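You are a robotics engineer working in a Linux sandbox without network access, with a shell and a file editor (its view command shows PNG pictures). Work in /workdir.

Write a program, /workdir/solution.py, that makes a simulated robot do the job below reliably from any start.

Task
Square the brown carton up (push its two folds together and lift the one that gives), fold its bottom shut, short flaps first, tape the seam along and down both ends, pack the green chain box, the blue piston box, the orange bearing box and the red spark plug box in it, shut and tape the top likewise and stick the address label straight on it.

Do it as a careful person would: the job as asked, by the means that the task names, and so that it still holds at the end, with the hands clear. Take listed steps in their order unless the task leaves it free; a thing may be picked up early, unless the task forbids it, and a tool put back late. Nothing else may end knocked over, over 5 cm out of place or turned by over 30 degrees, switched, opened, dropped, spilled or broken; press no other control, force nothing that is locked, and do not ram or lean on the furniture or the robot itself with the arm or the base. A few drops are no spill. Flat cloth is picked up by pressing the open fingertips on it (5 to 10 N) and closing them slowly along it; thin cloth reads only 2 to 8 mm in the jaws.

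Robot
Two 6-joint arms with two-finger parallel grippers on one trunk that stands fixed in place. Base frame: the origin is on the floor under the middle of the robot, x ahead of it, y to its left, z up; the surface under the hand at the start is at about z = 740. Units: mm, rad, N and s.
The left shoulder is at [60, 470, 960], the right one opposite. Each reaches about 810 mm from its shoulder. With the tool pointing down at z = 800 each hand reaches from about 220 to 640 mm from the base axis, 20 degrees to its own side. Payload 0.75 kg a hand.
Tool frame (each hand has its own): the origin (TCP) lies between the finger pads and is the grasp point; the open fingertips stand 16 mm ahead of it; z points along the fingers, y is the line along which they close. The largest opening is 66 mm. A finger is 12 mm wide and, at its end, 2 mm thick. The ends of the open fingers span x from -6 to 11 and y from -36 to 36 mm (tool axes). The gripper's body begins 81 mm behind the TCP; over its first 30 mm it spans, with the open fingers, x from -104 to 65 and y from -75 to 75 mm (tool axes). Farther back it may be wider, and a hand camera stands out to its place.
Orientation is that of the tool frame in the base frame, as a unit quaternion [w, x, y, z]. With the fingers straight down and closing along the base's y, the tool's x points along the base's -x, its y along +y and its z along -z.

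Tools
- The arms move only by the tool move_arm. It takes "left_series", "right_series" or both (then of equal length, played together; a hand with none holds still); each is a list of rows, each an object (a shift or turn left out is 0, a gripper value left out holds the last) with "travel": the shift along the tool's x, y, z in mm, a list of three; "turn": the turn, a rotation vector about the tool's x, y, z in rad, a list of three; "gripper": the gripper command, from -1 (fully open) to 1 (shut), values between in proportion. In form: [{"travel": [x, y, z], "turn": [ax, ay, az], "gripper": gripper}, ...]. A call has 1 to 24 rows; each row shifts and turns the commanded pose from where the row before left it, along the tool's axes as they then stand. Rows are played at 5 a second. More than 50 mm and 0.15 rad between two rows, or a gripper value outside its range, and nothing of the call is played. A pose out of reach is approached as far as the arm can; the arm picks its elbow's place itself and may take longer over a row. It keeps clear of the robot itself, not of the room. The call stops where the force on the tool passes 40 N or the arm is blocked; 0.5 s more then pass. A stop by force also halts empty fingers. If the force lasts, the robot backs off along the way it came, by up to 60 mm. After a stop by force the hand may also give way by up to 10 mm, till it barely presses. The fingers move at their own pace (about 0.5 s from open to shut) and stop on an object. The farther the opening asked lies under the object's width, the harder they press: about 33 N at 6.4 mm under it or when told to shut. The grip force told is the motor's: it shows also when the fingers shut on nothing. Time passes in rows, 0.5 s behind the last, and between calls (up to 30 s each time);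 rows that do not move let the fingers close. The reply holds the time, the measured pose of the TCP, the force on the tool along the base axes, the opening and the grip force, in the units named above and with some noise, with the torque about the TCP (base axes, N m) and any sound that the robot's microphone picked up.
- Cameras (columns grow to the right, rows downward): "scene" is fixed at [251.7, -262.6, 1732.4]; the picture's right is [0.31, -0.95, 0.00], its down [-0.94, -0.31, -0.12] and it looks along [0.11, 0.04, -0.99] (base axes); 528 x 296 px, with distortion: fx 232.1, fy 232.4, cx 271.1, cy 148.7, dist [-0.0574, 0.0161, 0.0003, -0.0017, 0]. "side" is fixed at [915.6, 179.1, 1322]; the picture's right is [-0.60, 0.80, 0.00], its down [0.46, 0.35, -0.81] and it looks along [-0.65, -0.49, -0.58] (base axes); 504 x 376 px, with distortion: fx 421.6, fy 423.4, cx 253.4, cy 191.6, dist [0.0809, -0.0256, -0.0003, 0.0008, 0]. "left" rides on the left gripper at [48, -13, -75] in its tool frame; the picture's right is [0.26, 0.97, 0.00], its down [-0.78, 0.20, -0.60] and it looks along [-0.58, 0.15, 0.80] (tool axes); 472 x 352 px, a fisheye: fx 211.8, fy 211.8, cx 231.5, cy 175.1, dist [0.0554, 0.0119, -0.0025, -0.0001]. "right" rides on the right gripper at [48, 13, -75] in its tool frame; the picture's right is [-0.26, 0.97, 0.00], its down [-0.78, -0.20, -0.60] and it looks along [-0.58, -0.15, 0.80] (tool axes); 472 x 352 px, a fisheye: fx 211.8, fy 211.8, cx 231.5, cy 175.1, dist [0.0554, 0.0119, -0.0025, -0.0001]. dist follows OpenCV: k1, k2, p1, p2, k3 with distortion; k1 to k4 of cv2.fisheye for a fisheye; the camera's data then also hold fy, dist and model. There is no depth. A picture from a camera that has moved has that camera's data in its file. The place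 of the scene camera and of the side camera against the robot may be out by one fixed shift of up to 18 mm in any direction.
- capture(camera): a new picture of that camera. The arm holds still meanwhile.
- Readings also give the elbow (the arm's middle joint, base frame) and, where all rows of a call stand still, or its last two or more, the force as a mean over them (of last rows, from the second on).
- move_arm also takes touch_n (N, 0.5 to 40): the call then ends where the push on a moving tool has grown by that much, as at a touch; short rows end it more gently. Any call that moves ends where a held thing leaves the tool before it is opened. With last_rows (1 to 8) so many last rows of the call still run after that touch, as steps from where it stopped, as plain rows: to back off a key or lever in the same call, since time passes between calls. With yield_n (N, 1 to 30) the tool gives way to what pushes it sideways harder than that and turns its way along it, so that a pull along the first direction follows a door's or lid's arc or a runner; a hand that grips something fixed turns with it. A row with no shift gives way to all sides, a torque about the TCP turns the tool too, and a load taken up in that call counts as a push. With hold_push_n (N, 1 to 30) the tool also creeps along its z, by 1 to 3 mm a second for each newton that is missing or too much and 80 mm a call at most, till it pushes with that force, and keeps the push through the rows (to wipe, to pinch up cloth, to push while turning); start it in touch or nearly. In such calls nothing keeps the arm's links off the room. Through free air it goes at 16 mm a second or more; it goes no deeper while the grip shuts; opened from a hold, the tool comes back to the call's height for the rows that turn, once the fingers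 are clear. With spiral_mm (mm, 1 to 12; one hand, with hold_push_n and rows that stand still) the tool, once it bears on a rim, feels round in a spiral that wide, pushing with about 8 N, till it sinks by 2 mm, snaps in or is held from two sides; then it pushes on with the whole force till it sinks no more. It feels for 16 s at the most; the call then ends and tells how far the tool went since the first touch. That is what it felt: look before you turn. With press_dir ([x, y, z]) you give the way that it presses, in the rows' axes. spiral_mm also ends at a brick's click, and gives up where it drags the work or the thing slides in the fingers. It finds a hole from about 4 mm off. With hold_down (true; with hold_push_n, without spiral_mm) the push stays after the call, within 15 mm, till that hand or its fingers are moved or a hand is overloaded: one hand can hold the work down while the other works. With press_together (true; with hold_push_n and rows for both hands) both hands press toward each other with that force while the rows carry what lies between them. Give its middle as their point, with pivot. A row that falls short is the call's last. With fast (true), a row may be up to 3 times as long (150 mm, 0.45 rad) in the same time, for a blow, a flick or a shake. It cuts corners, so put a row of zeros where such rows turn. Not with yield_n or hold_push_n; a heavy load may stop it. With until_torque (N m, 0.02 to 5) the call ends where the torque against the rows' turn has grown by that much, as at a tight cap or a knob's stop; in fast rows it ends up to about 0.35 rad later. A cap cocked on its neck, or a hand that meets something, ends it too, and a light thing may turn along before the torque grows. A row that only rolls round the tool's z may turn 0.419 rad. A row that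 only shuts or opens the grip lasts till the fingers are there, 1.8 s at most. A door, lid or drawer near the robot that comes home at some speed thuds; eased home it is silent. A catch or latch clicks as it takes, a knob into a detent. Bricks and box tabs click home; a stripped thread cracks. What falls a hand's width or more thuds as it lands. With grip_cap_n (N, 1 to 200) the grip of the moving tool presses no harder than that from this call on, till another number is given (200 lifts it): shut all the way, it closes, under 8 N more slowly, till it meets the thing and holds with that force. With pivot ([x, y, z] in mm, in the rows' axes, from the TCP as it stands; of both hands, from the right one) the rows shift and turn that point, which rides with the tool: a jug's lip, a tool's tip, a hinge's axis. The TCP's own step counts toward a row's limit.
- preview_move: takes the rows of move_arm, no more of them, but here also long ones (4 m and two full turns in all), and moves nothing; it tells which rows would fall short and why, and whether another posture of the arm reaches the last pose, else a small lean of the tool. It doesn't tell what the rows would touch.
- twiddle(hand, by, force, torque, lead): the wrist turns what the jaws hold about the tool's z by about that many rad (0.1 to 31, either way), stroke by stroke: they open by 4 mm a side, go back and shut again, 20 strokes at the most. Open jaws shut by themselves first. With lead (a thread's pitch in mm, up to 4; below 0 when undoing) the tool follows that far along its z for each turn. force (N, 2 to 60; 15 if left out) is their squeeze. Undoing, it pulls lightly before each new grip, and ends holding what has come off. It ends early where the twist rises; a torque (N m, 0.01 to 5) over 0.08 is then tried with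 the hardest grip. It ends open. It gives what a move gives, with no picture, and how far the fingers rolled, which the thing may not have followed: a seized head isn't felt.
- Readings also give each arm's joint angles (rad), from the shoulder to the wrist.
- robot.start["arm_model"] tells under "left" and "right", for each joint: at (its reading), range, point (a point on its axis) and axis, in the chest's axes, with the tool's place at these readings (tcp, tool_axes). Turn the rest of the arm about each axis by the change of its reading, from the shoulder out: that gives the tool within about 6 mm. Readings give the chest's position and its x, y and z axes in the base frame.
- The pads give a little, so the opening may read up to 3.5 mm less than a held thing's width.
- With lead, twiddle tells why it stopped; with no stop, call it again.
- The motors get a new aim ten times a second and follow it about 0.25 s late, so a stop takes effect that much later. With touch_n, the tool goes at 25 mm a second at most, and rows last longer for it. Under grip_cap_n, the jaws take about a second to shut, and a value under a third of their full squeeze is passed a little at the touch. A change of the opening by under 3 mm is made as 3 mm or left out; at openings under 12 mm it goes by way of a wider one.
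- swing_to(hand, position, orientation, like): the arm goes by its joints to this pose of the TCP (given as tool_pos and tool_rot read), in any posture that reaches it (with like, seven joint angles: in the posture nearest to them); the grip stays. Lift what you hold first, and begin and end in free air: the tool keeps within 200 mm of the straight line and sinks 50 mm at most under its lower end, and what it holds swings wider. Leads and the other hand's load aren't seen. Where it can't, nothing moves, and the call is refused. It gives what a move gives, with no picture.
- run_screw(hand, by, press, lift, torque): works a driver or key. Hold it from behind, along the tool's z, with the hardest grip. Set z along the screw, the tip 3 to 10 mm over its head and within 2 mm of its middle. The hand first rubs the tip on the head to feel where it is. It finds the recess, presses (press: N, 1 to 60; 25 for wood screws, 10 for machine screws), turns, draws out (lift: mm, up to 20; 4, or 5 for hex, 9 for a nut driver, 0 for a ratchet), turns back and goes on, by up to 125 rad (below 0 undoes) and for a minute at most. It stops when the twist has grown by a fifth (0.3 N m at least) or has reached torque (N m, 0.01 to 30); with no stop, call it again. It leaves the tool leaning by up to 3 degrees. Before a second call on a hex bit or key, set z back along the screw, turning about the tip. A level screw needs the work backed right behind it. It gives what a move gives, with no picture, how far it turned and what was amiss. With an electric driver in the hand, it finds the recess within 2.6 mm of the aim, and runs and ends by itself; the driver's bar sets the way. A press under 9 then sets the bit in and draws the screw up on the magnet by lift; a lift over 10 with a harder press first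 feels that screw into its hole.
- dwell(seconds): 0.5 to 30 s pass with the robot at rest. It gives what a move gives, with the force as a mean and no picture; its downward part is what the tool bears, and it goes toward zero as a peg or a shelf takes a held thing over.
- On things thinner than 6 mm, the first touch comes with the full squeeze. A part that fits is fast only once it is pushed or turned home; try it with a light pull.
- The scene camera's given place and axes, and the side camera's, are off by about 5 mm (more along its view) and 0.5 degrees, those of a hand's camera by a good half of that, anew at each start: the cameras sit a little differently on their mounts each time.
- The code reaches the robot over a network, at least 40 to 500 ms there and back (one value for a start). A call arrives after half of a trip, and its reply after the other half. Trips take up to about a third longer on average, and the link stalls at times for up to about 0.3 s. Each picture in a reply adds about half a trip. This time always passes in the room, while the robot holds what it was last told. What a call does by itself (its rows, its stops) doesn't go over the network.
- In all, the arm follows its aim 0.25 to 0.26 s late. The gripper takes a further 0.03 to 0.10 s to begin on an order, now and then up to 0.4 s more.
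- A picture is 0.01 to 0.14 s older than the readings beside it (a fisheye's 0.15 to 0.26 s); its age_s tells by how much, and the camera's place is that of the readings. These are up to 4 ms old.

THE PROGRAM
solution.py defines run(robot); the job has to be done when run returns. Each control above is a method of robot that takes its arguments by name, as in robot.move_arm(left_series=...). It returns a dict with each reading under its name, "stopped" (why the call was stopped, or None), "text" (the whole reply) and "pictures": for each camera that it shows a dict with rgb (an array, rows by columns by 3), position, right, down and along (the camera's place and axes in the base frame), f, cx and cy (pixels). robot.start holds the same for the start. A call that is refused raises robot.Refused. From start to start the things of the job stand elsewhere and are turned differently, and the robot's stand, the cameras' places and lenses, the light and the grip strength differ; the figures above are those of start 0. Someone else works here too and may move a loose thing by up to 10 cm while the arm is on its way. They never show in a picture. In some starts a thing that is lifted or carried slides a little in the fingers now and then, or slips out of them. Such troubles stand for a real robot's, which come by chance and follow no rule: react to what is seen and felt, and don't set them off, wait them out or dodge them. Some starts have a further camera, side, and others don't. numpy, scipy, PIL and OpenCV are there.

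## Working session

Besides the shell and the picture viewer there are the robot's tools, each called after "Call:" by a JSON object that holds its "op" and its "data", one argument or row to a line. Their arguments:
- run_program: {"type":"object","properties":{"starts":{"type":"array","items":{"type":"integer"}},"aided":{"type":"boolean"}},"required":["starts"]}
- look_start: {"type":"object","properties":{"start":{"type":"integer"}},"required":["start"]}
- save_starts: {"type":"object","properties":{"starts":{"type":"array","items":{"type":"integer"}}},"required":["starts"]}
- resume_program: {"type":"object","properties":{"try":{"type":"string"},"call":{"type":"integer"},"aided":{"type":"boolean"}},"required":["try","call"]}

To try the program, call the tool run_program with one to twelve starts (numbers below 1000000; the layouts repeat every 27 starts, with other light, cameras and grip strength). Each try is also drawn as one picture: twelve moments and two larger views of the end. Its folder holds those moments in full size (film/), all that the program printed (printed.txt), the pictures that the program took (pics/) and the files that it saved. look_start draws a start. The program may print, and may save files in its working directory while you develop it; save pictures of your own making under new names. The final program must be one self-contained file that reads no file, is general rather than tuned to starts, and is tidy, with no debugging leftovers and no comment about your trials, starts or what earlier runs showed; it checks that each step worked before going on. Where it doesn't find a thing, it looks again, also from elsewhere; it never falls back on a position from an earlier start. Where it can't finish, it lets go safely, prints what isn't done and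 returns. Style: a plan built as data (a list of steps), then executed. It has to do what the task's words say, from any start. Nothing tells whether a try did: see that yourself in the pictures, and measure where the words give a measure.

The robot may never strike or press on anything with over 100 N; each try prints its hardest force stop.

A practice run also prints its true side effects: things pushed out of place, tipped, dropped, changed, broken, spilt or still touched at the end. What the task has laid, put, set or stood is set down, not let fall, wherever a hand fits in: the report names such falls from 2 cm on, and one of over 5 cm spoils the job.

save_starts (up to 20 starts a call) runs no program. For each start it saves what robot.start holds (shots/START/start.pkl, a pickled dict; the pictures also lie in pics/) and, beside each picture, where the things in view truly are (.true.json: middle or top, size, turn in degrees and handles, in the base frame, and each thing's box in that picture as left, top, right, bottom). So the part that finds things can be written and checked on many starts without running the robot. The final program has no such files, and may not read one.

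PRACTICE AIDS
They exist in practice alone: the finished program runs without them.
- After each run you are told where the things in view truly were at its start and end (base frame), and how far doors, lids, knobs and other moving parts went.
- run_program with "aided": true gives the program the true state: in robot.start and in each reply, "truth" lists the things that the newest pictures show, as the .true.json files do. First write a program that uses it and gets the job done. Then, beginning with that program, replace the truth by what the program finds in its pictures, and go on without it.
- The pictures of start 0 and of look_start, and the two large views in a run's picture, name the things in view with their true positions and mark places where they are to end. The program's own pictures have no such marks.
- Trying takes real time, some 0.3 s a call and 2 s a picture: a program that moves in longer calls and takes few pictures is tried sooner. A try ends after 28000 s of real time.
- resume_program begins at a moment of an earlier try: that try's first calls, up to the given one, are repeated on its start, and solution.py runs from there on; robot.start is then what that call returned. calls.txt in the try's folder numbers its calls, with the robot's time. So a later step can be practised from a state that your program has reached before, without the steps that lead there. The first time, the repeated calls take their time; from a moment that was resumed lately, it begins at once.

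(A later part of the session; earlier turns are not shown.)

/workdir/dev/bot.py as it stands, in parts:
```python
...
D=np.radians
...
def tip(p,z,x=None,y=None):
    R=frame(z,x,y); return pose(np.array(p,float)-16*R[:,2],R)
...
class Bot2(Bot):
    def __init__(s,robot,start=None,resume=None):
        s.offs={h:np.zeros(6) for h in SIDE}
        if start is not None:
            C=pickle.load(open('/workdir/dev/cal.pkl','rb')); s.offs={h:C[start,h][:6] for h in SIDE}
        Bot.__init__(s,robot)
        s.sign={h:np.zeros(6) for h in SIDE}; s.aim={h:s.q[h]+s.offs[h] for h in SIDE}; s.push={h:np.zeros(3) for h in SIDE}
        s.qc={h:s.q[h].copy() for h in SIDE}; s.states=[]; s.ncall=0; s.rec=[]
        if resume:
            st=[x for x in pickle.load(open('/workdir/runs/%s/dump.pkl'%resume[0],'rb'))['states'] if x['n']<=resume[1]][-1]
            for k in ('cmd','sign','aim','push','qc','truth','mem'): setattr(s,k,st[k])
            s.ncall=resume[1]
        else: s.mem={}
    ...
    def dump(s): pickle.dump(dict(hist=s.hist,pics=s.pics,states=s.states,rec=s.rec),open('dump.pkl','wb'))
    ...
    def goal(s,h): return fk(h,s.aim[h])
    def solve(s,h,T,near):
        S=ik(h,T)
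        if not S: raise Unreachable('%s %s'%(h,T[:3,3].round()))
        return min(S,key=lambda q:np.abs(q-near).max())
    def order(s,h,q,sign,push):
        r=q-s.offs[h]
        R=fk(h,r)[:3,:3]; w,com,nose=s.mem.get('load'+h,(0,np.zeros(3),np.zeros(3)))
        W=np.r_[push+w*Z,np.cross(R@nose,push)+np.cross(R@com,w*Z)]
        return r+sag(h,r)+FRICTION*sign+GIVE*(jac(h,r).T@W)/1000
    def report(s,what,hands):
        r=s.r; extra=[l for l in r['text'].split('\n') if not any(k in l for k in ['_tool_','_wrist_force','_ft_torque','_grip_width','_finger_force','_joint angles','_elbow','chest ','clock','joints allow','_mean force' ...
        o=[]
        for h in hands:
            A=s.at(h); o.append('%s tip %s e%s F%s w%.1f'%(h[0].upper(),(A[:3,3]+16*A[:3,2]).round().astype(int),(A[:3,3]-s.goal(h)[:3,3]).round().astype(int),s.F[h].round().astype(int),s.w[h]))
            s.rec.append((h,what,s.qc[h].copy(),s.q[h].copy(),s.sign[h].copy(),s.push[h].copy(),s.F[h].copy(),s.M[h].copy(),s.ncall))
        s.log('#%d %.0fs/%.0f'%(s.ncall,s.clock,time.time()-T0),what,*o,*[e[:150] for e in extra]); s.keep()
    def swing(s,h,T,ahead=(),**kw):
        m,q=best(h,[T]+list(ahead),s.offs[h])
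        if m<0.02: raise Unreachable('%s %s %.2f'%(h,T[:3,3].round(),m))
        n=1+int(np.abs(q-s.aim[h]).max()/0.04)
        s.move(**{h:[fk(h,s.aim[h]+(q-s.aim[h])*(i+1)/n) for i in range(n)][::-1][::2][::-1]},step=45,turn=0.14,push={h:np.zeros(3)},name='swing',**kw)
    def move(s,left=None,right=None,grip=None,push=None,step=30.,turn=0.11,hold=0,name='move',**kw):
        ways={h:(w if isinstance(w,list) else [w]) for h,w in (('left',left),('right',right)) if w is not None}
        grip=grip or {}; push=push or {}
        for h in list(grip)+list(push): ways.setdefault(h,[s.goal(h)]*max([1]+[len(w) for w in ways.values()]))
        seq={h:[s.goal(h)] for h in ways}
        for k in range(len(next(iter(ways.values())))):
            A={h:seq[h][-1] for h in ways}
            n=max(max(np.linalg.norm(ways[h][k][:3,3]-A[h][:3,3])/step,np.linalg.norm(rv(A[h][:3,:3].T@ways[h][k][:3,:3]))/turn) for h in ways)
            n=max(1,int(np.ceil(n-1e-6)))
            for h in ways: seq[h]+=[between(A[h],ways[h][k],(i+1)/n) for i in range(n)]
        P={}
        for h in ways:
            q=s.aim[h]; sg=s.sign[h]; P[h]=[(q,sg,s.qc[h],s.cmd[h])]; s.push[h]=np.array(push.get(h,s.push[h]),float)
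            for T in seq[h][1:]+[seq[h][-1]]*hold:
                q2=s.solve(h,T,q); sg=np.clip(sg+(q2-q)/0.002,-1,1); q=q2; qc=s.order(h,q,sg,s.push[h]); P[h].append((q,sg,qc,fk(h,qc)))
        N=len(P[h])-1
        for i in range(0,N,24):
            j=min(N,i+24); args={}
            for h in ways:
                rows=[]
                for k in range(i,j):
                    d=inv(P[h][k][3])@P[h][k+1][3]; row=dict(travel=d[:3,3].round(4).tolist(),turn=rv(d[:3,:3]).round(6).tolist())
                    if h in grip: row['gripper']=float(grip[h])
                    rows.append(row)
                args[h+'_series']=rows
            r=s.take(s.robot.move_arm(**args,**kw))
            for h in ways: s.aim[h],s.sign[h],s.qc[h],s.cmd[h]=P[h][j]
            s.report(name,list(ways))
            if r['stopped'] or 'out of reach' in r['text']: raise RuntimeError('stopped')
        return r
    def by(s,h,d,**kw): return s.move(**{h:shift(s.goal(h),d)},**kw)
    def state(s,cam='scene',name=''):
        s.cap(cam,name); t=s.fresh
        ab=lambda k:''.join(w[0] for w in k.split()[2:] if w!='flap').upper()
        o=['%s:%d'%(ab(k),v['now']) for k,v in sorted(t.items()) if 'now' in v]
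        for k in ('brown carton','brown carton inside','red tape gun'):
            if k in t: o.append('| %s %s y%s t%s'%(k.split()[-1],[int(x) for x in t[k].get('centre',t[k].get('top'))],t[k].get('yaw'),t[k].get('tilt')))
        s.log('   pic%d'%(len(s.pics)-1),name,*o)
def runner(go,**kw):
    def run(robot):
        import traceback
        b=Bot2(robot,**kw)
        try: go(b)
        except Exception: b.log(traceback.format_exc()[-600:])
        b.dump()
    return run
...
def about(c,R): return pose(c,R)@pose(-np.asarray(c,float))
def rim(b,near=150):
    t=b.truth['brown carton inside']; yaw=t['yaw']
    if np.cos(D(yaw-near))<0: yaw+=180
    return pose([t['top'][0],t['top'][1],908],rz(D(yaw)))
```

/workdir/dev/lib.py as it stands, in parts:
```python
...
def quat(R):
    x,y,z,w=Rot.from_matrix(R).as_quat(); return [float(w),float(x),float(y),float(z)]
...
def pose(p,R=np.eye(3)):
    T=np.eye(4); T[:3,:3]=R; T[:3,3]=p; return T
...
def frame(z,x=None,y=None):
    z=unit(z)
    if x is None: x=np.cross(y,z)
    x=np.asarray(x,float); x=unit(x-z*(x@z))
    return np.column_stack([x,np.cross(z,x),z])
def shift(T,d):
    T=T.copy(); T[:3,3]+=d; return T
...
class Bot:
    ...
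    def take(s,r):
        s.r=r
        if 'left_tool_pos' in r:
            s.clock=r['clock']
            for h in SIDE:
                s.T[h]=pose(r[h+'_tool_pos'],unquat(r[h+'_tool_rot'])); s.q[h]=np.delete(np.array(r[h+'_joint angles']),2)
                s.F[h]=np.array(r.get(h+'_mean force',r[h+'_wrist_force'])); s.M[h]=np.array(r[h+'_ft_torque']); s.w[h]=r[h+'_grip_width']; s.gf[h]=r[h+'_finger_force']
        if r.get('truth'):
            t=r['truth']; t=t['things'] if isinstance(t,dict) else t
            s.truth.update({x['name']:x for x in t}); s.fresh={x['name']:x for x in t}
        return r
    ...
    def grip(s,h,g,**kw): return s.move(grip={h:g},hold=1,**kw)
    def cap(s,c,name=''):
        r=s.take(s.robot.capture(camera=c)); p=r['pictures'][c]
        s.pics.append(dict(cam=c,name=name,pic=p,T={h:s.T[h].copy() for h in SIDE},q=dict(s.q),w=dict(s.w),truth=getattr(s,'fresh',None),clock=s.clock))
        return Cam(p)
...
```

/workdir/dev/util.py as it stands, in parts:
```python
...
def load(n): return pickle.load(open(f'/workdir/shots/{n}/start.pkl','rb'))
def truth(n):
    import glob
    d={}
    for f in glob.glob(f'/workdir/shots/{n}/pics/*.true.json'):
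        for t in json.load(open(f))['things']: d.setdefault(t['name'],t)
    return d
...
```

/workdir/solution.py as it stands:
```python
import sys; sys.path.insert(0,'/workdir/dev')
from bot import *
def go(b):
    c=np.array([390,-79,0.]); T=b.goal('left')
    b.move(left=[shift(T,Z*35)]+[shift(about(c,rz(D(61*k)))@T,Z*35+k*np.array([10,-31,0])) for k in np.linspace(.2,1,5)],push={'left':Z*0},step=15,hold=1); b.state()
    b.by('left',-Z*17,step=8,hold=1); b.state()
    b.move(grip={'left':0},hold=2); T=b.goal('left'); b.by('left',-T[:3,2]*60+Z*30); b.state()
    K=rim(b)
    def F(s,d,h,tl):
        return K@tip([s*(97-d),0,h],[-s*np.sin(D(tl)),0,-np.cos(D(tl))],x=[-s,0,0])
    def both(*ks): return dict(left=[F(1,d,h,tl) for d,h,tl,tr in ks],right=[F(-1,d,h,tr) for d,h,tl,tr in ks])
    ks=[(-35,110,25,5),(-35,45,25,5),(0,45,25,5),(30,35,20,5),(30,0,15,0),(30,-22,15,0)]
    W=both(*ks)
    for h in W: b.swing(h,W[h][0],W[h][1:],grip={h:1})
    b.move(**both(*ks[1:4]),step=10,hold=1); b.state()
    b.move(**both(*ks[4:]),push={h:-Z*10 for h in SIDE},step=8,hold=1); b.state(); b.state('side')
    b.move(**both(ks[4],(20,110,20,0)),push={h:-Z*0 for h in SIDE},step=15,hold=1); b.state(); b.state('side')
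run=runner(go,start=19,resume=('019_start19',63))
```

```bash
cd /workdir; dev/s 60 "cols=2,cam=['side'],s=1.5"
```

```text
/workdir/runs/029_start19
.linspace(.2,1,5)],push={'left':Z*0},step=15,hold=1); b.state()
    ~~~~~~^^^^^^^^^^^^^^^^^^^^^^^^^^^^^^^^^^^^^^^^^^^^^^^^^^^^^^^^^^^^^^^^^^^^^^^^^^^^^^^^^^^^^^^^^^^^^^^^^^^^^^^^^^^^^^^^^^^^^^^^^^^^^^^^^^^^^^^^^^^^^^^^
  File "/workdir/dev/bot.py", line 84, in move
    q2=s.solve(h,T,q); sg=np.clip(sg+(q2-q)/0.002,-1,1); q=q2; qc=s.order(h,q,sg,s.push[h]); P[h].append((q,sg,qc,fk(h,qc)))
  File "/workdir/dev/bot.py", line 51, in solve
    if not S: raise Unreachable('%s %s'%(h,T[:3,3].round()))
              ^^^^^^^^^^^^^^^^^^^^^^^^^^^^^^^^^^^^^^^^^^^^^^
bot.Unreachable: left [305. -71. 981.]

00:08:50
ValueError: max() iterable argument is empty
```

View /workdir/v/a.png

```text
The path /workdir/v/a.png does not exist. Please provide a valid path.
```

```bash
cd /workdir; cat > dev/dry.py <<'E'
"""kinematic dry run of solution.py (dev): python3 dev/dry.py"""
import sys,os,re,pickle; sys.path.insert(0,'/workdir/dev'); sys.path.insert(0,'/workdir')
from bot import *
import util
src=open('/workdir/solution.py').read(); m=re.search(r"resume=\('(\w+)',(\d+)\)",src); start=int(re.search(r"start=(\d+)",src).group(1))
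class Fake:
    class Refused(Exception): pass
    def __init__(s):
        st=util.load(start); s.pic=st['pictures']; s.q={h:np.delete(np.array(st[h+'_joint angles']),2) for h in SIDE}; s.truth=util.truth(start); s.t=0
        if m:
            x=[x for x in pickle.load(open('/workdir/runs/%s/dump.pkl'%m.group(1),'rb'))['states'] if x['n']<=int(m.group(2))][-1]
            s.q={h:x['qc'][h].copy() for h in SIDE}; s.truth=x['truth']
        s.T={h:fk(h,s.q[h]) for h in SIDE}; s.start=s.reply()
    def reply(s,text=''):
        r=dict(clock=s.t,text=text,stopped=None,truth=list(s.truth.values()),pictures=s.pic)
        for h in SIDE: r.update({h+'_tool_pos':s.T[h][:3,3],h+'_tool_rot':quat(s.T[h][:3,:3]),h+'_joint angles':np.insert(s.q[h],2,0),h+'_wrist_force':np.zeros(3),h+'_ft_torque':np.zeros(3),h+'_grip_width':0,h+'_finger_force':0})
        return r
    def capture(s,camera): return s.reply()
    def dwell(s,seconds): return s.reply()
    def move_arm(s,**kw):
        text=''
        for h in SIDE:
            for r in kw.get(h+'_series',[]):
                assert np.linalg.norm(r['travel'])<50 and np.linalg.norm(r['turn'])<.15,(h,r)
                s.T[h]=s.T[h]@pose(r['travel'],Rot.from_rotvec(r['turn']).as_matrix()); S=ik(h,s.T[h]); q=min(S,key=lambda q:np.abs(q-s.q[h]).max()) if S else None
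                if q is None or np.abs(q-s.q[h]).max()>0.8: text='out of reach %s %s'%(h,s.q[h].round(2))
                else: s.q[h]=q
        s.t+=.2*max(len(kw.get(h+'_series',[])) for h in SIDE)+1
        return s.reply(text)
os.makedirs('/tmp/dry',exist_ok=True); os.chdir('/tmp/dry')
import solution; solution.run(Fake())
L=open('log.txt').read().split('\n'); print('\n'.join(l[:200] for l in L[-int(sys.argv[1]) if len(sys.argv)>1 else -5:]))
E
python3 - <<'E'
import sys; sys.path.insert(0,'/workdir/dev')
from bot import *
np.set_printoptions(suppress=True,precision=2,linewidth=200)
x=[x for x in pickle.load(open('/workdir/runs/019_start19/dump.pkl','rb'))['states'] if x['n']<=63][-1]
print(x['aim'],fk('left',x['aim']['left']),fk('right',x['aim']['right']))
E
```

```text
{'right': array([0.51, 0.34, 1.34, 0.57, 1.19, 1.94]), 'left': array([0.98, 0.41, 1.5 , 0.48, 0.76, 2.27])} [[  0.    -1.     0.   317.  ]
 [ -0.82  -0.    -0.57 -24.  ]
 [  0.57   0.    -0.82 946.  ]
 [  0.     0.     0.     1.  ]] [[   0.      1.     -0.    457.  ]
 [   0.82   -0.      0.57 -134.  ]
 [   0.57   -0.     -0.82 1026.  ]
 [   0.      0.      0.      1.  ]]
```

```bash
cd /workdir; cat > solution.py <<'E'
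import sys; sys.path.insert(0,'/workdir/dev')
from bot import *
def go(b):
    c=np.array([390,-79,0.])
    b.move(grip={'left':0},hold=2); b.move(left=shift(b.goal('left'),Z*80+Y*40)); b.by('left',Y*150)
    T=pose([318,-79,963],frame(-Z,x=Y))
    way=[shift(T,Z*20)]+[shift(about(c,rz(D(61*k)))@T,Z*20+k*np.array([10,-31,0])) for k in np.linspace(.2,1,5)]
    b.swing('right',shift(T,Z*70),[T]+way,grip={'right':0}); b.move(right=T,step=12,hold=1); b.grip('right',1); b.state()
    b.move(right=way,step=15,hold=1); b.state()
    b.by('right',-Z*19,step=8,hold=1); b.state()
    b.move(grip={'right':0},hold=2); b.by('right',Z*70); b.state()
    K=rim(b)
    def F(s,d,h,tl):
        return K@tip([s*(97-d),0,h],[-s*np.sin(D(tl)),0,-np.cos(D(tl))],x=[-s,0,0])
    def both(*ks): return dict(left=[F(1,d,h,tl) for d,h,tl,tr in ks],right=[F(-1,d,h,tr) for d,h,tl,tr in ks])
    ks=[(-35,110,25,5),(-35,45,25,5),(0,45,25,5),(30,35,20,5),(30,0,15,0),(30,-22,15,0)]
    W=both(*ks)
    for h in ('right','left'): b.swing(h,W[h][0],W[h][1:],grip={h:1})
    b.move(**both(*ks[1:4]),step=10,hold=1); b.state()
    b.move(**both(*ks[4:]),push={h:-Z*10 for h in SIDE},step=8,hold=1); b.state(); b.state('side')
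    b.move(**both(ks[4],(20,110,20,0)),push={h:-Z*0 for h in SIDE},step=15,hold=1); b.state(); b.state('side')
run=runner(go,start=19,resume=('019_start19',63))
E
sed -i "s/t=b.truth\['brown carton inside'\]; yaw=t\['yaw'\]/t=b.truth['brown carton inside']; yaw=t['yaw']\n    if os.getcwd()=='\/tmp\/dry' and abs(np.cos(D(yaw-near)))<.9: return pose([400,-110,908],rz(D(near)))/" dev/bot.py; python3 dev/dry.py 12
```

```text
  File "/workdir/dev/bot.py", line 112, in run
    try: go(b)
         ~~^^^
  File "/workdir/solution.py", line 18, in go
    for h in ('right','left'): b.swing(h,W[h][0],W[h][1:],grip={h:1})
                               ~~~~~~~^^^^^^^^^^^^^^^^^^^^^^^^^^^^^^^
  File "/workdir/dev/bot.py", line 67, in swing
    if m<0.02: raise Unreachable('%s %s %.2f'%(h,T[:3,3].round(),m))
               ^^^^^^^^^^^^^^^^^^^^^^^^^^^^^^^^^^^^^^^^^^^^^^^^^^^^^
bot.Unreachable: right [ 516. -177. 1034.] -2.00
```

```bash
cd /workdir; sed -i 's/ks=\[(-35,110,25,5),(-35,45,25,5),(0,45,25,5),(30,35,20,5),(30,0,15,0),(30,-22,15,0)\]/ks=[(-30,100,25,-15),(-30,45,25,-5),(0,45,25,0),(30,35,20,0),(30,0,15,0),(30,-22,15,0)]/; s/(20,110,20,0)/(20,100,25,-5)/' solution.py; python3 dev/dry.py 12
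```

```text
#79 28s/0 swing L tip [ 321   73 1017] e[ 1 -4 11] F[0 0 0] w0.0 
#80 34s/0 swing L tip [ 302  -22 1019] e[-1 -3 13] F[0 0 0] w0.0 
#81 37s/0 swing L tip [ 289  -50 1022] e[-1 -3 14] F[0 0 0] w0.0 
#82 40s/0 move L tip [346 -78 958] e[ 3 -1 15] F[0 0 0] w0.0 R tip [ 456 -141  960] e[-2  3 17] F[0 0 0] w0.0 
   pic4  BB:1 BT:3 BW:95 FB:0 FT:-4 LB:-1 LT:0 LW:85 RB:-1 RT:-1 RW:85 | carton [318, -79, 861] y-91.0 t90 | inside [390, -79, 906] y-91.0 tNone | gun [439, -456, 769] y10.0 t0
#84 43s/0 move L tip [343 -72 875] e[  1   4 -11] F[0 0 0] w0.0 R tip [ 453 -143  878] e[-4  0 -8] F[0 0 0] w0.0 
   pic5  BB:1 BT:3 BW:95 FB:0 FT:-4 LB:-1 LT:0 LW:85 RB:-1 RT:-1 RW:85 | carton [318, -79, 861] y-91.0 t90 | inside [390, -79, 906] y-91.0 tNone | gun [439, -456, 769] y10.0 t0
   pic6  BB:1 BT:3 BW:95 FB:0 FT:-4 LB:-1 LT:0 LW:85 RB:-1 RT:-1 RW:85 | carton [318, -79, 861] y-91.0 t90 | inside [390, -79, 906] y-91.0 tNone | gun [439, -456, 769] y10.0 t0
#87 46s/0 move L tip [ 332  -73 1037] e[-2  0 29] F[0 0 0] w0.0 R tip [ 467 -146 1020] e[ 0  2 12] F[0 0 0] w0.0 
   pic7  BB:1 BT:3 BW:95 FB:0 FT:-4 LB:-1 LT:0 LW:85 RB:-1 RT:-1 RW:85 | carton [318, -79, 861] y-91.0 t90 | inside [390, -79, 906] y-91.0 tNone | gun [439, -456, 769] y10.0 t0
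   pic8  BB:1 BT:3 BW:95 FB:0 FT:-4 LB:-1 LT:0 LW:85 RB:-1 RT:-1 RW:85 | carton [318, -79, 861] y-91.0 t90 | inside [390, -79, 906] y-91.0 tNone | gun [439, -456, 769] y10.0 t0
```

Call:
{"op": "resume_program", "data": {
  "try": "019_start19",
  "call": 63,
  "aided": true
}}

```text
start 19: the program ran to its end; ended at 156 s after 24 calls; force stops 0; side effects: carton left is still touched; carton left bottom is still touched; carton right bottom is still touched; carton back bottom is still touched; picture: runs/030_start19/film.png
truly, at the start (base frame, mm): brown carton middle [405.0, -80.0, 742.0], turned -90.0 degrees; green chain box middle [299.0, 87.0, 751.0], turned -84.0 degrees; brown carton inside top [360.0, -80.0, 813.0], turned -90.0 degrees; blue piston box middle [319.0, 219.0, 761.0], turned 156.0 degrees; orange bearing box middle [482.0, 279.0, 750.0], turned -90.0 degrees; red spark plug box middle [361.0, 304.0, 752.0], turned 171.0 degrees; address label middle [550.0, 220.0, 815.0], turned -90.0 degrees; brown carton left bottom flap middle [323.0, -50.0, 748.0], turned to 0.0 degrees (shut 90.0, open 0.0); brown carton front bottom flap middle [319.0, -80.0, 742.0], turned to 0.0 degrees (shut 90.0, open 0.0); brown carton left wall middle [405.0, -50.0, 748.0], turned to 2.0 degrees (shut 90.0, open 0.0); brown carton back bottom flap middle [319.0, -220.0, 751.0], turned to 0.0 degrees (shut 90.0, open 0.0); brown carton left top flap middle [487.0, -50.0, 748.0], turned to 0.0 degrees (shut 90.0, open 0.0); brown carton back wall middle [405.0, -220.0, 751.0], turned to 178.0 degrees (shut 90.0, open 0.0); brown carton front top flap middle [491.0, -80.0, 742.0], turned to 0.0 degrees (shut 90.0, open 0.0); brown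 carton back top flap middle [491.0, -220.0, 751.0], turned to 0.0 degrees (shut 90.0, open 0.0); label feeder middle [576.0, 220.0, 777.0], turned -90.0 degrees
truly, at the end (base frame, mm): brown carton middle [378.0, -190.0, 861.0], turned -25.0 degrees; green chain box middle [299.0, 87.0, 751.0], turned -84.0 degrees; brown carton inside top [409.0, -126.0, 906.0], turned -25.0 degrees; blue piston box middle [319.0, 219.0, 761.0], turned 156.0 degrees; orange bearing box middle [482.0, 279.0, 750.0], turned -90.0 degrees; red spark plug box middle [361.0, 304.0, 752.0], turned 171.0 degrees; address label middle [550.0, 220.0, 815.0], turned -90.0 degrees; brown carton left wall middle [320.0, -83.0, 861.0], turned to 87.2 degrees (shut 90.0, open 0.0); brown carton right bottom flap middle [473.0, -154.0, 904.0], turned to 96.4 degrees (shut 90.0, open 0.0); brown carton left bottom flap middle [322.0, -84.0, 944.0], turned to 4.3 degrees (shut 90.0, open 0.0); brown carton back bottom flap middle [446.0, -63.0, 948.0], turned to -0.5 degrees (shut 90.0, open 0.0); brown carton back wall middle [446.0, -64.0, 861.0], turned to 92.8 degrees (shut 90.0, open 0.0); brown carton right wall middle [504.0, -171.0, 861.0], turned to 87.2 degrees (shut 90.0, open 0.0); brown carton front bottom flap middle [378.0, -190.0, 948.0], turned to 0.3 degrees (shut 90.0, open 0.0); brown carton left top flap middle [320.0, -83.0, 779.0], turned to -0.5 degrees (shut 90.0, open 0.0); brown carton back top flap middle [445.0, -66.0, 775.0], turned to 4.4 degrees (shut 90.0, open 0.0)
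truly, parts that move: brown carton left bottom flap turns from 90 (shut) to 0 (open) degrees: 0 at the start, -1.5 to 9.2 on the way, 4.3 at the end; brown carton front bottom flap turns from 90 (shut) to 0 (open) degrees: 0 at the start, -1.8 to 0.3 on the way, 0.3 at the end; brown carton left wall turns from 90 (shut) to 0 (open) degrees: 2 at the start, 2 to 87.2 on the way, 87.2 at the end; brown carton back bottom flap turns from 90 (shut) to 0 (open) degrees: 0 at the start, -2.2 to 1.2 on the way, -0.5 at the end; brown carton left top flap turns from 90 (shut) to 0 (open) degrees: 0 at the start, -0.5 to 0 on the way, -0.5 at the end; brown carton back wall turns from 90 (shut) to 0 (open) degrees: 178 at the start, 92.8 to 178 on the way, 92.8 at the end; brown carton front top flap turns from 90 (shut) to 0 (open) degrees: 0 at the start, -4.6 to 0 on the way, -0.6 at the end; brown carton back top flap turns from 90 (shut) to 0 (open) degrees: 0 at the start, 0 to 4.4 on the way, 4.4 at the end
```

```bash
cd /workdir; dev/s 60 "cols=2,cam=['side'],s=1.5"
```

```text
/workdir/runs/030_start19
#64 108s/4 move L tip [317 -34 933] e[ 0 -1  0] F[ 1 -1  6] w32.7
#65 110s/5 move L tip [ 317    7 1015] e[0 0 2] F[ 1  0 -4] w32.7
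#66 112s/7 move L tip [ 317  157 1013] e[0 0 0] F[ 7 -6  2] w32.7
#67 114s/11 swing R tip [ 318  -78 1016] e[ 0  0 -1] F[-6 -9 -4] w32.7
#68 117s/13 move R tip [319 -80 945] e[ 1 -1 -2] F[2 2 4] w32.7
#69 119s/15 move R tip [319 -80 945] e[ 1 -1 -2] F[0 0 4] w2.7
   pic0  BB:1 BW:99 FB:0 FT:0 LB:-1 LW:80 RB:-1 RT:-1 RW:80 | carton [316, -63, 861] y-91.0 t90 | inside [388, -64, 906] y-91.0 tNone
#71 123s/24 move R tip [ 365 -175  966] e[ 0 -2 -1] F[ 7  7 -1] w2.4
   pic1  BB:1 BW:100 FB:-1 FT:0 LB:-1 LW:80 RB:-1 RT:-1 RW:80 | carton [345, -169, 882] y-29.0 t93 | inside [381, -104, 923] y-29.0 tNone
#73 125s/28 move R tip [ 366 -174  947] e[ 1 -1 -1] F[1 2 4] w2.4
   pic2  BB:1 BW:100 FB:0 FT:0 LB:-1 LW:80 RB:-1 RT:-1 RW:80 | carton [347, -166, 862] y-29.0 t90 | inside [383, -104, 907] y-29.0 tNone
#75 128s/33 move R tip [ 367 -175  946] e[ 2 -2 -2] F[2 2 4] w32.4
#76 130s/35 move R tip [ 367 -176 1015] e[ 2 -3 -3] F[ 0  1 -6] w32.4
   pic3  BB:1 BW:100 FB:0 FT:0 LB:-1 LW:79 RB:-1 RT:-1 RW:79 | carton [347, -166, 861] y-29.0 t90 | inside [382, -104, 906] y-29.0 tNone
#78 132s/38 swing R tip [ 490 -166 1008] e[-3  0  0] F[-14 -10  -5] w0.0
#79 138s/42 swing L tip [ 311   77 1005] e[0 0 1] F[-7  8 -4] w0.0
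#80 144s/47 swing L tip [ 284  -17 1006] e[0 1 0] F[-5 14 -5] w0.0
#81 146s/49 swing L tip [ 270  -42 1010] e[-1  0  2] F[-3 15 -4] w0.0
#82 150s/54 move L tip [314 -75 945] e[-10  -4   2] F[-11  20  -4] w0.0 R tip [ 446 -142  946] e[ 6 -5  3] F[14  7  4] w0.0
   pic4  BB:-2 BW:94 FB:0 LB:9 LT:0 LW:85 RB:59 RT:-1 RW:85 | carton [367, -192, 861] y-25.0 t90 | inside [398, -127, 906] y-25.0 tNone
#84 154s/61 move L tip [318 -68 873] e[ -5   3 -13] F[ 3 -9 11] w0.0 R tip [ 443 -131  893] e[2 5 7] F[ 5  3 19] w0.0
   pic5  BB:0 BT:4 BW:92 FB:0 LB:4 LT:0 LW:87 RB:96 RW:87 | carton [378, -190, 861] y-25.0 t90 | inside [409, -126, 906] y-25.0 tNone
   pic6  BB:0 BT:4 BW:92 FB:0 LB:4 LT:0 LW:87 RB:96 RW:87 | carton [378, -190, 861] y-25.0 t90 | inside [409, -126, 906] y-25.0 tNone
", line 21, in go
    b.move(**both(ks[4],(20,100,25,-5)),push={h:-Z*0 for h in SIDE},step=15,hold=1); b.state(); b.state('side')
    ~~~~~~^^^^^^^^^^^^^^^^^^^^^^^^^^^^^^^^^^^^^^^^^^^^^^^^^^^^^^^^^^^^^^^^^^^^^^^^^
  File "/workdir/dev/bot.py", line 95, in move
    r=s.take(s.robot.move_arm(**args,**kw))
             ~~~~~~~~~~~~~~~~^^^^^^^^^^^^^
           ~~~~~~~~~~~~^^
Refused: row 1 steps farther than a row can; nothing moved

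00:11:23
```

View /workdir/v/a.png

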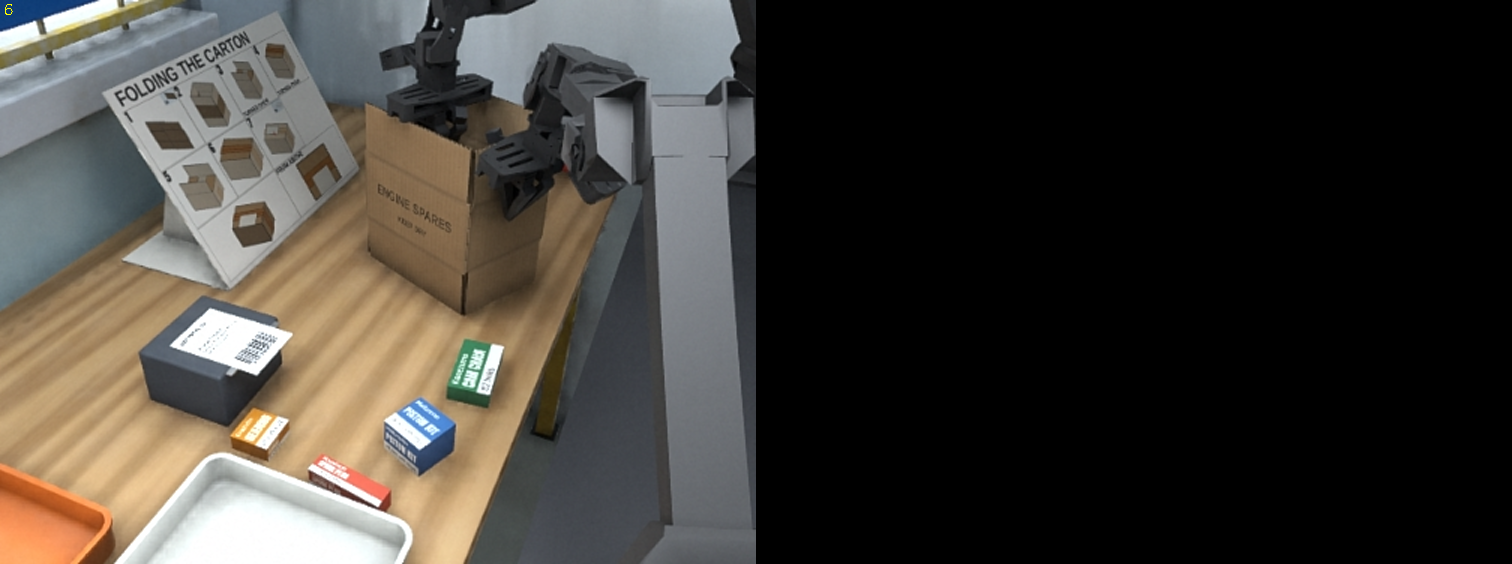

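```bash
cd /workdir; python3 - <<'E'
s=open('dev/bot.py').read()
old=s[s.index("        P={}\n"):s.index("        N=len(P[h])-1")]
new='''        P={}
        for h in ways:
            q=s.aim[h]; sg=s.sign[h]; P[h]=[(q,sg,s.qc[h],s.cmd[h])]; p0=s.push[h]; s.push[h]=np.array(push.get(h,s.push[h]),float)
            for k,T in enumerate(seq[h][1:]+[seq[h][-1]]*hold):
                f=min(1,(k+1)/min(ramp,len(seq[h])-1+hold))
                q2=s.solve(h,T,q); sg=np.clip(sg+(q2-q)/0.002,-1,1); q=q2; qc=s.order(h,q,sg,p0+(s.push[h]-p0)*f); P[h].append((q,sg,qc,fk(h,qc)))
        k=0
        while k<len(P[h])-1:
            if any(np.linalg.norm(P[g][k][3][:3,3]-P[g][k+1][3][:3,3])>48 or np.linalg.norm(rv(P[g][k][3][:3,:3].T@P[g][k+1][3][:3,:3]))>.145 for g in ways):
                for g in ways:
                    m=[(x+y)/2 for x,y in zip(P[g][k][:3],P[g][k+1][:3])]; P[g].insert(k+1,(*m,fk(g,m[2])))
            else: k+=1
'''
s=s.replace(old,new).replace("hold=0,name='move',**kw)","hold=0,name='move',ramp=3,**kw)")
open('dev/bot.py','w').write(s)
s=open('solution.py').read()
s=s.replace("b.move(left=shift(b.goal('left'),Z*80+Y*40)); b.by('left',Y*150)","b.by('left',Z*50+Y*40); b.by('left',Y*150+Z*30)")
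i=s.index("    ks=[(-30"); j=s.index("run=runner")
s=s[:i]+'''    ks=[(-30,100,25,-15),(-30,60,25,-5),(0,60,25,0),(22,56,25,0),(34,42,20,0),(36,20,15,0),(30,0,15,0),(28,-22,15,0)]
    W=both(*ks); t=K[:3,0]
    for h in ('right','left'): b.swing(h,W[h][0],W[h][1:],grip={h:1})
    b.move(**both(*ks[1:3]),step=15); b.move(**both(*ks[3:5]),push={'left':-4*t-2*Z,'right':4*t-2*Z},step=8,hold=1); b.state()
    b.move(**both(*ks[5:]),push={h:-Z*10 for h in SIDE},step=8,hold=1); b.state(); b.state('side')
    b.move(**both(ks[6],(20,100,25,-5)),push={h:-Z*0 for h in SIDE},step=15,hold=1); b.state(); b.state('side')
'''+s[j:]
open('solution.py','w').write(s)
E
python3 dev/dry.py 3
```

```text
   pic7  BB:1 BT:3 BW:95 FB:0 FT:-4 LB:-1 LT:0 LW:85 RB:-1 RT:-1 RW:85 | carton [318, -79, 861] y-91.0 t90 | inside [390, -79, 906] y-91.0 tNone | gun [439, -456, 769] y10.0 t0
   pic8  BB:1 BT:3 BW:95 FB:0 FT:-4 LB:-1 LT:0 LW:85 RB:-1 RT:-1 RW:85 | carton [318, -79, 861] y-91.0 t90 | inside [390, -79, 906] y-91.0 tNone | gun [439, -456, 769] y10.0 t0
```

Call:
{"op": "resume_program", "data": {
  "try": "019_start19",
  "call": 63,
  "aided": true
}}

```text
start 19: the program ran to its end; ended at 160 s after 27 calls; force stops 0; side effects: none; picture: runs/031_start19/film.png
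truly, at the start (base frame, mm): brown carton middle [405.0, -80.0, 742.0], turned -90.0 degrees; green chain box middle [299.0, 87.0, 751.0], turned -84.0 degrees; brown carton inside top [360.0, -80.0, 813.0], turned -90.0 degrees; blue piston box middle [319.0, 219.0, 761.0], turned 156.0 degrees; orange bearing box middle [482.0, 279.0, 750.0], turned -90.0 degrees; red spark plug box middle [361.0, 304.0, 752.0], turned 171.0 degrees; address label middle [550.0, 220.0, 815.0], turned -90.0 degrees; brown carton left bottom flap middle [323.0, -50.0, 748.0], turned to 0.0 degrees (shut 90.0, open 0.0); brown carton front bottom flap middle [319.0, -80.0, 742.0], turned to 0.0 degrees (shut 90.0, open 0.0); brown carton left wall middle [405.0, -50.0, 748.0], turned to 2.0 degrees (shut 90.0, open 0.0); brown carton back bottom flap middle [319.0, -220.0, 751.0], turned to 0.0 degrees (shut 90.0, open 0.0); brown carton left top flap middle [487.0, -50.0, 748.0], turned to 0.0 degrees (shut 90.0, open 0.0); brown carton back wall middle [405.0, -220.0, 751.0], turned to 178.0 degrees (shut 90.0, open 0.0); brown carton front top flap middle [491.0, -80.0, 742.0], turned to 0.0 degrees (shut 90.0, open 0.0); brown carton back top flap middle [491.0, -220.0, 751.0], turned to 0.0 degrees (shut 90.0, open 0.0); label feeder middle [576.0, 220.0, 777.0], turned -90.0 degrees
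truly, at the end (base frame, mm): brown carton middle [374.0, -191.0, 861.0], turned -27.0 degrees; green chain box middle [299.0, 87.0, 751.0], turned -84.0 degrees; brown carton inside top [406.0, -128.0, 906.0], turned -27.0 degrees; blue piston box middle [319.0, 219.0, 761.0], turned 156.0 degrees; orange bearing box middle [482.0, 279.0, 750.0], turned -90.0 degrees; red spark plug box middle [361.0, 304.0, 752.0], turned 171.0 degrees; address label middle [550.0, 220.0, 815.0], turned -90.0 degrees; brown carton left bottom flap middle [329.0, -89.0, 944.0], turned to 4.7 degrees (shut 90.0, open 0.0); brown carton back bottom flap middle [461.0, -77.0, 948.0], turned to -0.9 degrees (shut 90.0, open 0.0); brown carton right bottom flap middle [500.0, -176.0, 943.0], turned to 14.2 degrees (shut 90.0, open 0.0); brown carton front bottom flap middle [373.0, -192.0, 948.0], turned to -0.8 degrees (shut 90.0, open 0.0); brown carton left wall middle [327.0, -87.0, 861.0], turned to 79.6 degrees (shut 90.0, open 0.0); brown carton back wall middle [461.0, -77.0, 861.0], turned to 100.4 degrees (shut 90.0, open 0.0); brown carton right wall middle [508.0, -181.0, 861.0], turned to 79.6 degrees (shut 90.0, open 0.0); brown carton left top flap middle [327.0, -87.0, 779.0], turned to -0.4 degrees (shut 90.0, open 0.0); brown carton right top flap middle [508.0, -182.0, 779.0], turned to -1.3 degrees (shut 90.0, open 0.0)
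truly, parts that move: brown carton left bottom flap turns from 90 (shut) to 0 (open) degrees: 0 at the start, -1.5 to 5.4 on the way, 4.7 at the end; brown carton front bottom flap turns from 90 (shut) to 0 (open) degrees: 0 at the start, -1.8 to 0 on the way, -0.8 at the end; brown carton left wall turns from 90 (shut) to 0 (open) degrees: 2 at the start, 2 to 85 on the way, 79.6 at the end; brown carton back bottom flap turns from 90 (shut) to 0 (open) degrees: 0 at the start, -2.2 to 1.2 on the way, -0.9 at the end; brown carton left top flap turns from 90 (shut) to 0 (open) degrees: 0 at the start, -0.5 to 0 on the way, -0.4 at the end; brown carton back wall turns from 90 (shut) to 0 (open) degrees: 178 at the start, 95 to 178 on the way, 100.4 at the end; brown carton front top flap turns from 90 (shut) to 0 (open) degrees: 0 at the start, -4.6 to 0 on the way, -0.3 at the end; brown carton back top flap turns from 90 (shut) to 0 (open) degrees: 0 at the start, 0 to 1.8 on the way, 1.8 at the end
```

```bash
cd /workdir; dev/s 18 "cols=2,cam=['side'],s=1.5"
```

```text
/workdir/runs/031_start19
#73 125s/23 move R tip [ 366 -174  948] e[ 1 -1  0] F[1 1 4] w2.4
   pic2  BB:1 BW:100 FB:0 FT:0 LB:-1 LW:79 RB:-1 RT:-1 RW:79 | carton [345, -165, 863] y-29.0 t91 | inside [381, -102, 907] y-29.0 tNone
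#75 128s/28 move R tip [ 365 -174  946] e[ 0 -1 -2] F[0 0 3] w32.4
#76 130s/30 move R tip [ 367 -174 1016] e[ 1 -1 -2] F[ 0  0 -5] w32.4
   pic3  BB:1 BW:100 FB:0 FT:0 LB:-1 LW:79 RB:-1 RT:-1 RW:79 | carton [344, -167, 861] y-29.0 t90 | inside [380, -105, 906] y-29.0 tNone
#78 132s/34 swing R tip [ 489 -166 1007] e[-2  0 -1] F[-14 -10  -6] w0.0
#79 138s/41 swing L tip [ 311   76 1005] e[1 0 1] F[-7  8 -4] w0.0
#80 144s/49 swing L tip [ 282  -19 1005] e[0 0 0] F[-4 14 -5] w0.0
#81 146s/52 swing L tip [ 269  -44 1009] e[0 0 1] F[-4 15 -5] w0.0
#82 148s/55 move L tip [292 -56 969] e[-3  2  1] F[-5 14 -3] w0.0 R tip [ 471 -154  977] e[ 6 -3  9] F[13  6  8] w0.0
#83 151s/60 move L tip [333 -69 949] e[ 9  5 -1] F[-8 18 -3] w0.0 R tip [ 425 -125  946] e[-10  11  -4] F[13 11  2] w0.0
   pic4  BB:0 BT:0 BW:99 FB:0 LB:5 LT:0 LW:80 RB:14 RW:80 | carton [374, -194, 861] y-27.0 t90 | inside [407, -131, 906] y-27.0 tNone
#85 154s/66 move L tip [322 -70 879] e[ 2  1 -7] F[  7 -15   7] w0.0 R tip [ 439 -132  892] e[-1  7  6] F[ 3  6 19] w0.0
   pic5  BB:-2 BT:1 BW:99 FB:0 LB:5 LT:0 LW:80 RB:14 RW:80 | carton [375, -192, 861] y-27.0 t90 | inside [408, -128, 906] y-27.0 tNone
   pic6  BB:-2 BT:1 BW:99 FB:0 LB:5 LT:0 LW:80 RB:14 RW:80 | carton [375, -192, 861] y-27.0 t90 | inside [408, -128, 906] y-27.0 tNone
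#88 159s/75 move L tip [ 314  -68 1009] e[ 1 -1  1] F[ 1  2 -5] w0.0 R tip [ 448 -141 1009] e[0 1 1] F[-13 -10  -7] w0.0
   pic7  BB:0 BW:100 FB:0 LB:4 LT:0 LW:79 RB:14 RT:-1 RW:79 | carton [374, -191, 861] y-27.0 t90 | inside [406, -128, 906] y-27.0 tNone
   pic8  BB:0 BW:100 FB:0 LB:4 LT:0 LW:79 RB:14 RT:-1 RW:79 | carton [374, -191, 861] y-27.0 t90 | inside [406, -128, 906] y-27.0 tNone
00:26:24
```

View /workdir/v/a.png

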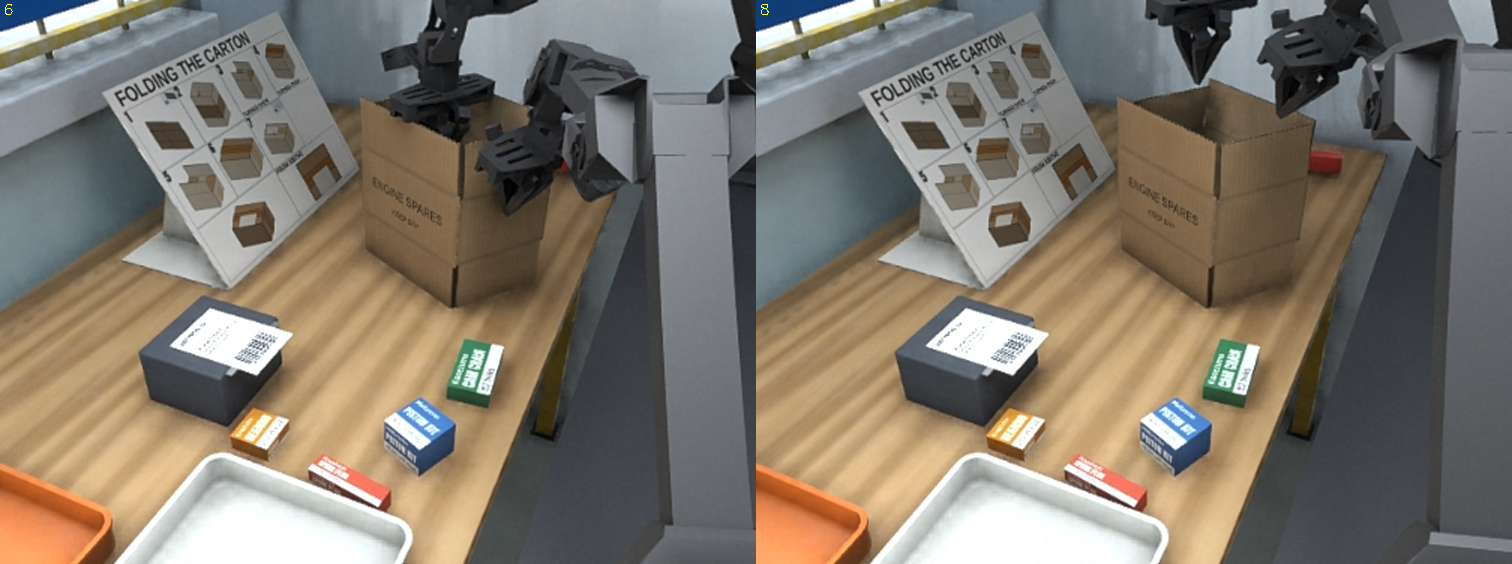

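```bash
cd /workdir; python3 - <<'E'
s=open('dev/bot.py').read()
i=s.index("def rim(")
s=s[:i]+'''def rim(b,near=150,z=908):
    t=b.truth['brown carton']; yaw=t['yaw']; c=np.array(t['centre']); ins=np.array(b.truth['brown carton inside']['top'])
    if os.getcwd()=='/tmp/dry' and abs(np.cos(D(yaw-near)))<.9: return pose([400,-110,z],rz(D(near)))
    u=rz(D(yaw))[:,0]; a=b.truth['brown carton left wall']['now']; p=ins+u*70*np.cos(D(a))
    if np.cos(D(yaw-near))<0: yaw+=180
    return pose([p[0],p[1],z],rz(D(yaw)))
'''
open('dev/bot.py','w').write(s)
s=open('solution.py').read()
i=s.index("    c=np.array([390"); j=s.index("    K=rim(b)")
s=s[:i]+s[j:]
s=s.replace("(-30,100,25,-15),(-30,60,25,-5)","(-35,100,25,-15),(-35,58,25,-8)").replace("('019_start19',63)","('031_start19',77)").replace("    K=rim(b)","    b.state(); K=rim(b); b.log(K[:3,3])")
open('solution.py','w').write(s)
E
python3 dev/dry.py 9
```

```text
#84 21s/0 move L tip [350 -77 962] e[14  4 12] F[0 0 0] w0.0 R tip [ 434 -129  964] e[-12  12  14] F[0 0 0] w0.0 
   pic1  BB:1 BT:1 BW:100 FB:0 FT:0 LB:-1 LT:0 LW:79 RB:-1 RT:-1 RW:79 | carton [344, -167, 861] y-29.0 t90 | inside [380, -105, 906] y-29.0 tNone | gun [439, -456, 769] y10.0 t0
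#86 24s/0 move L tip [327 -77 889] e[-3  0  3] F[0 0 0] w0.0 R tip [ 450 -148  878] e[-1 -4 -8] F[0 0 0] w0.0 
   pic2  BB:1 BT:1 BW:100 FB:0 FT:0 LB:-1 LT:0 LW:79 RB:-1 RT:-1 RW:79 | carton [344, -167, 861] y-29.0 t90 | inside [380, -105, 906] y-29.0 tNone | gun [439, -456, 769] y10.0 t0
   pic3  BB:1 BT:1 BW:100 FB:0 FT:0 LB:-1 LT:0 LW:79 RB:-1 RT:-1 RW:79 | carton [344, -167, 861] y-29.0 t90 | inside [380, -105, 906] y-29.0 tNone | gun [439, -456, 769] y10.0 t0
#89 27s/0 move L tip [ 322  -75 1037] e[-2  0 29] F[0 0 0] w0.0 R tip [ 459 -146 1020] e[ 0  2 11] F[0 0 0] w0.0 
   pic4  BB:1 BT:1 BW:100 FB:0 FT:0 LB:-1 LT:0 LW:79 RB:-1 RT:-1 RW:79 | carton [344, -167, 861] y-29.0 t90 | inside [380, -105, 906] y-29.0 tNone | gun [439, -456, 769] y10.0 t0
   pic5  BB:1 BT:1 BW:100 FB:0 FT:0 LB:-1 LT:0 LW:79 RB:-1 RT:-1 RW:79 | carton [344, -167, 861] y-29.0 t90 | inside [380, -105, 906] y-29.0 tNone | gun [439, -456, 769] y10.0 t0
```

Call:
{"op": "resume_program", "data": {
  "try": "031_start19",
  "call": 77,
  "aided": true
}}

```text
start 19: the program ran to its end; ended at 162 s after 14 calls; force stops 0; side effects: none; picture: runs/032_start19/film.png
truly, at the start (base frame, mm): brown carton middle [405.0, -80.0, 742.0], turned -90.0 degrees; green chain box middle [299.0, 87.0, 751.0], turned -84.0 degrees; brown carton inside top [360.0, -80.0, 813.0], turned -90.0 degrees; blue piston box middle [319.0, 219.0, 761.0], turned 156.0 degrees; orange bearing box middle [482.0, 279.0, 750.0], turned -90.0 degrees; red spark plug box middle [361.0, 304.0, 752.0], turned 171.0 degrees; address label middle [550.0, 220.0, 815.0], turned -90.0 degrees; brown carton left bottom flap middle [323.0, -50.0, 748.0], turned to 0.0 degrees (shut 90.0,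 open 0.0); brown carton front bottom flap middle [319.0, -80.0, 742.0], turned to 0.0 degrees (shut 90.0, open 0.0); brown carton left wall middle [405.0, -50.0, 748.0], turned to 2.0 degrees (shut 90.0, open 0.0); brown carton back bottom flap middle [319.0, -220.0, 751.0], turned to 0.0 degrees (shut 90.0, open 0.0); brown carton left top flap middle [487.0, -50.0, 748.0], turned to 0.0 degrees (shut 90.0, open 0.0); brown carton back wall middle [405.0, -220.0, 751.0], turned to 178.0 degrees (shut 90.0, open 0.0); brown carton front top flap middle [491.0, -80.0, 742.0], turned to 0.0 degrees (shut 90.0, open 0.0); brown carton back top flap middle [491.0, -220.0, 751.0], turned to 0.0 degrees (shut 90.0, open 0.0); label feeder middle [576.0, 220.0, 777.0], turned -90.0 degrees
truly, at the end (base frame, mm): brown carton middle [365.0, -196.0, 861.0], turned 41.0 degrees; green chain box middle [299.0, 87.0, 751.0], turned -84.0 degrees; brown carton inside top [318.0, -142.0, 906.0], turned 41.0 degrees; blue piston box middle [319.0, 219.0, 761.0], turned 156.0 degrees; orange bearing box middle [482.0, 279.0, 750.0], turned -90.0 degrees; red spark plug box middle [361.0, 304.0, 752.0], turned 171.0 degrees; address label middle [550.0, 220.0, 815.0], turned -90.0 degrees; brown carton back bottom flap middle [345.0, -55.0, 948.0], turned to 0.6 degrees (shut 90.0, open 0.0); brown carton right bottom flap middle [431.0, -60.0, 944.0], turned to 2.0 degrees (shut 90.0, open 0.0); brown carton front bottom flap middle [365.0, -196.0, 948.0], turned to -0.1 degrees (shut 90.0, open 0.0); brown carton left bottom flap middle [278.0, -191.0, 944.0], turned to 1.2 degrees (shut 90.0, open 0.0); brown carton back wall middle [345.0, -55.0, 861.0], turned to 123.4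 degrees (shut 90.0, open 0.0); brown carton right wall middle [432.0, -60.0, 861.0], turned to 56.6 degrees (shut 90.0, open 0.0); brown carton left wall middle [277.0, -191.0, 861.0], turned to 56.6 degrees (shut 90.0, open 0.0); brown carton back top flap middle [345.0, -55.0, 775.0], turned to 0.1 degrees (shut 90.0, open 0.0); brown carton right top flap middle [433.0, -60.0, 779.0], turned to -1.1 degrees (shut 90.0, open 0.0)
truly, parts that move: brown carton left bottom flap turns from 90 (shut) to 0 (open) degrees: 0 at the start, -1.5 to 7.6 on the way, 1.2 at the end; brown carton front bottom flap turns from 90 (shut) to 0 (open) degrees: 0 at the start, -1.8 to 0 on the way, -0.1 at the end; brown carton left wall turns from 90 (shut) to 0 (open) degrees: 2 at the start, 2 to 85 on the way, 56.6 at the end; brown carton back bottom flap turns from 90 (shut) to 0 (open) degrees: 0 at the start, -8.3 to 1.2 on the way, 0.6 at the end; brown carton left top flap turns from 90 (shut) to 0 (open) degrees: 0 at the start, -0.5 to 0 on the way, -0.4 at the end; brown carton back wall turns from 90 (shut) to 0 (open) degrees: 178 at the start, 95 to 178 on the way, 123.4 at the end; brown carton front top flap turns from 90 (shut) to 0 (open) degrees: 0 at the start, -4.6 to 0 on the way, -0.3 at the end; brown carton back top flap turns from 90 (shut) to 0 (open) degrees: 0 at the start, 0 to 1.3 on the way, 0.1 at the end
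```

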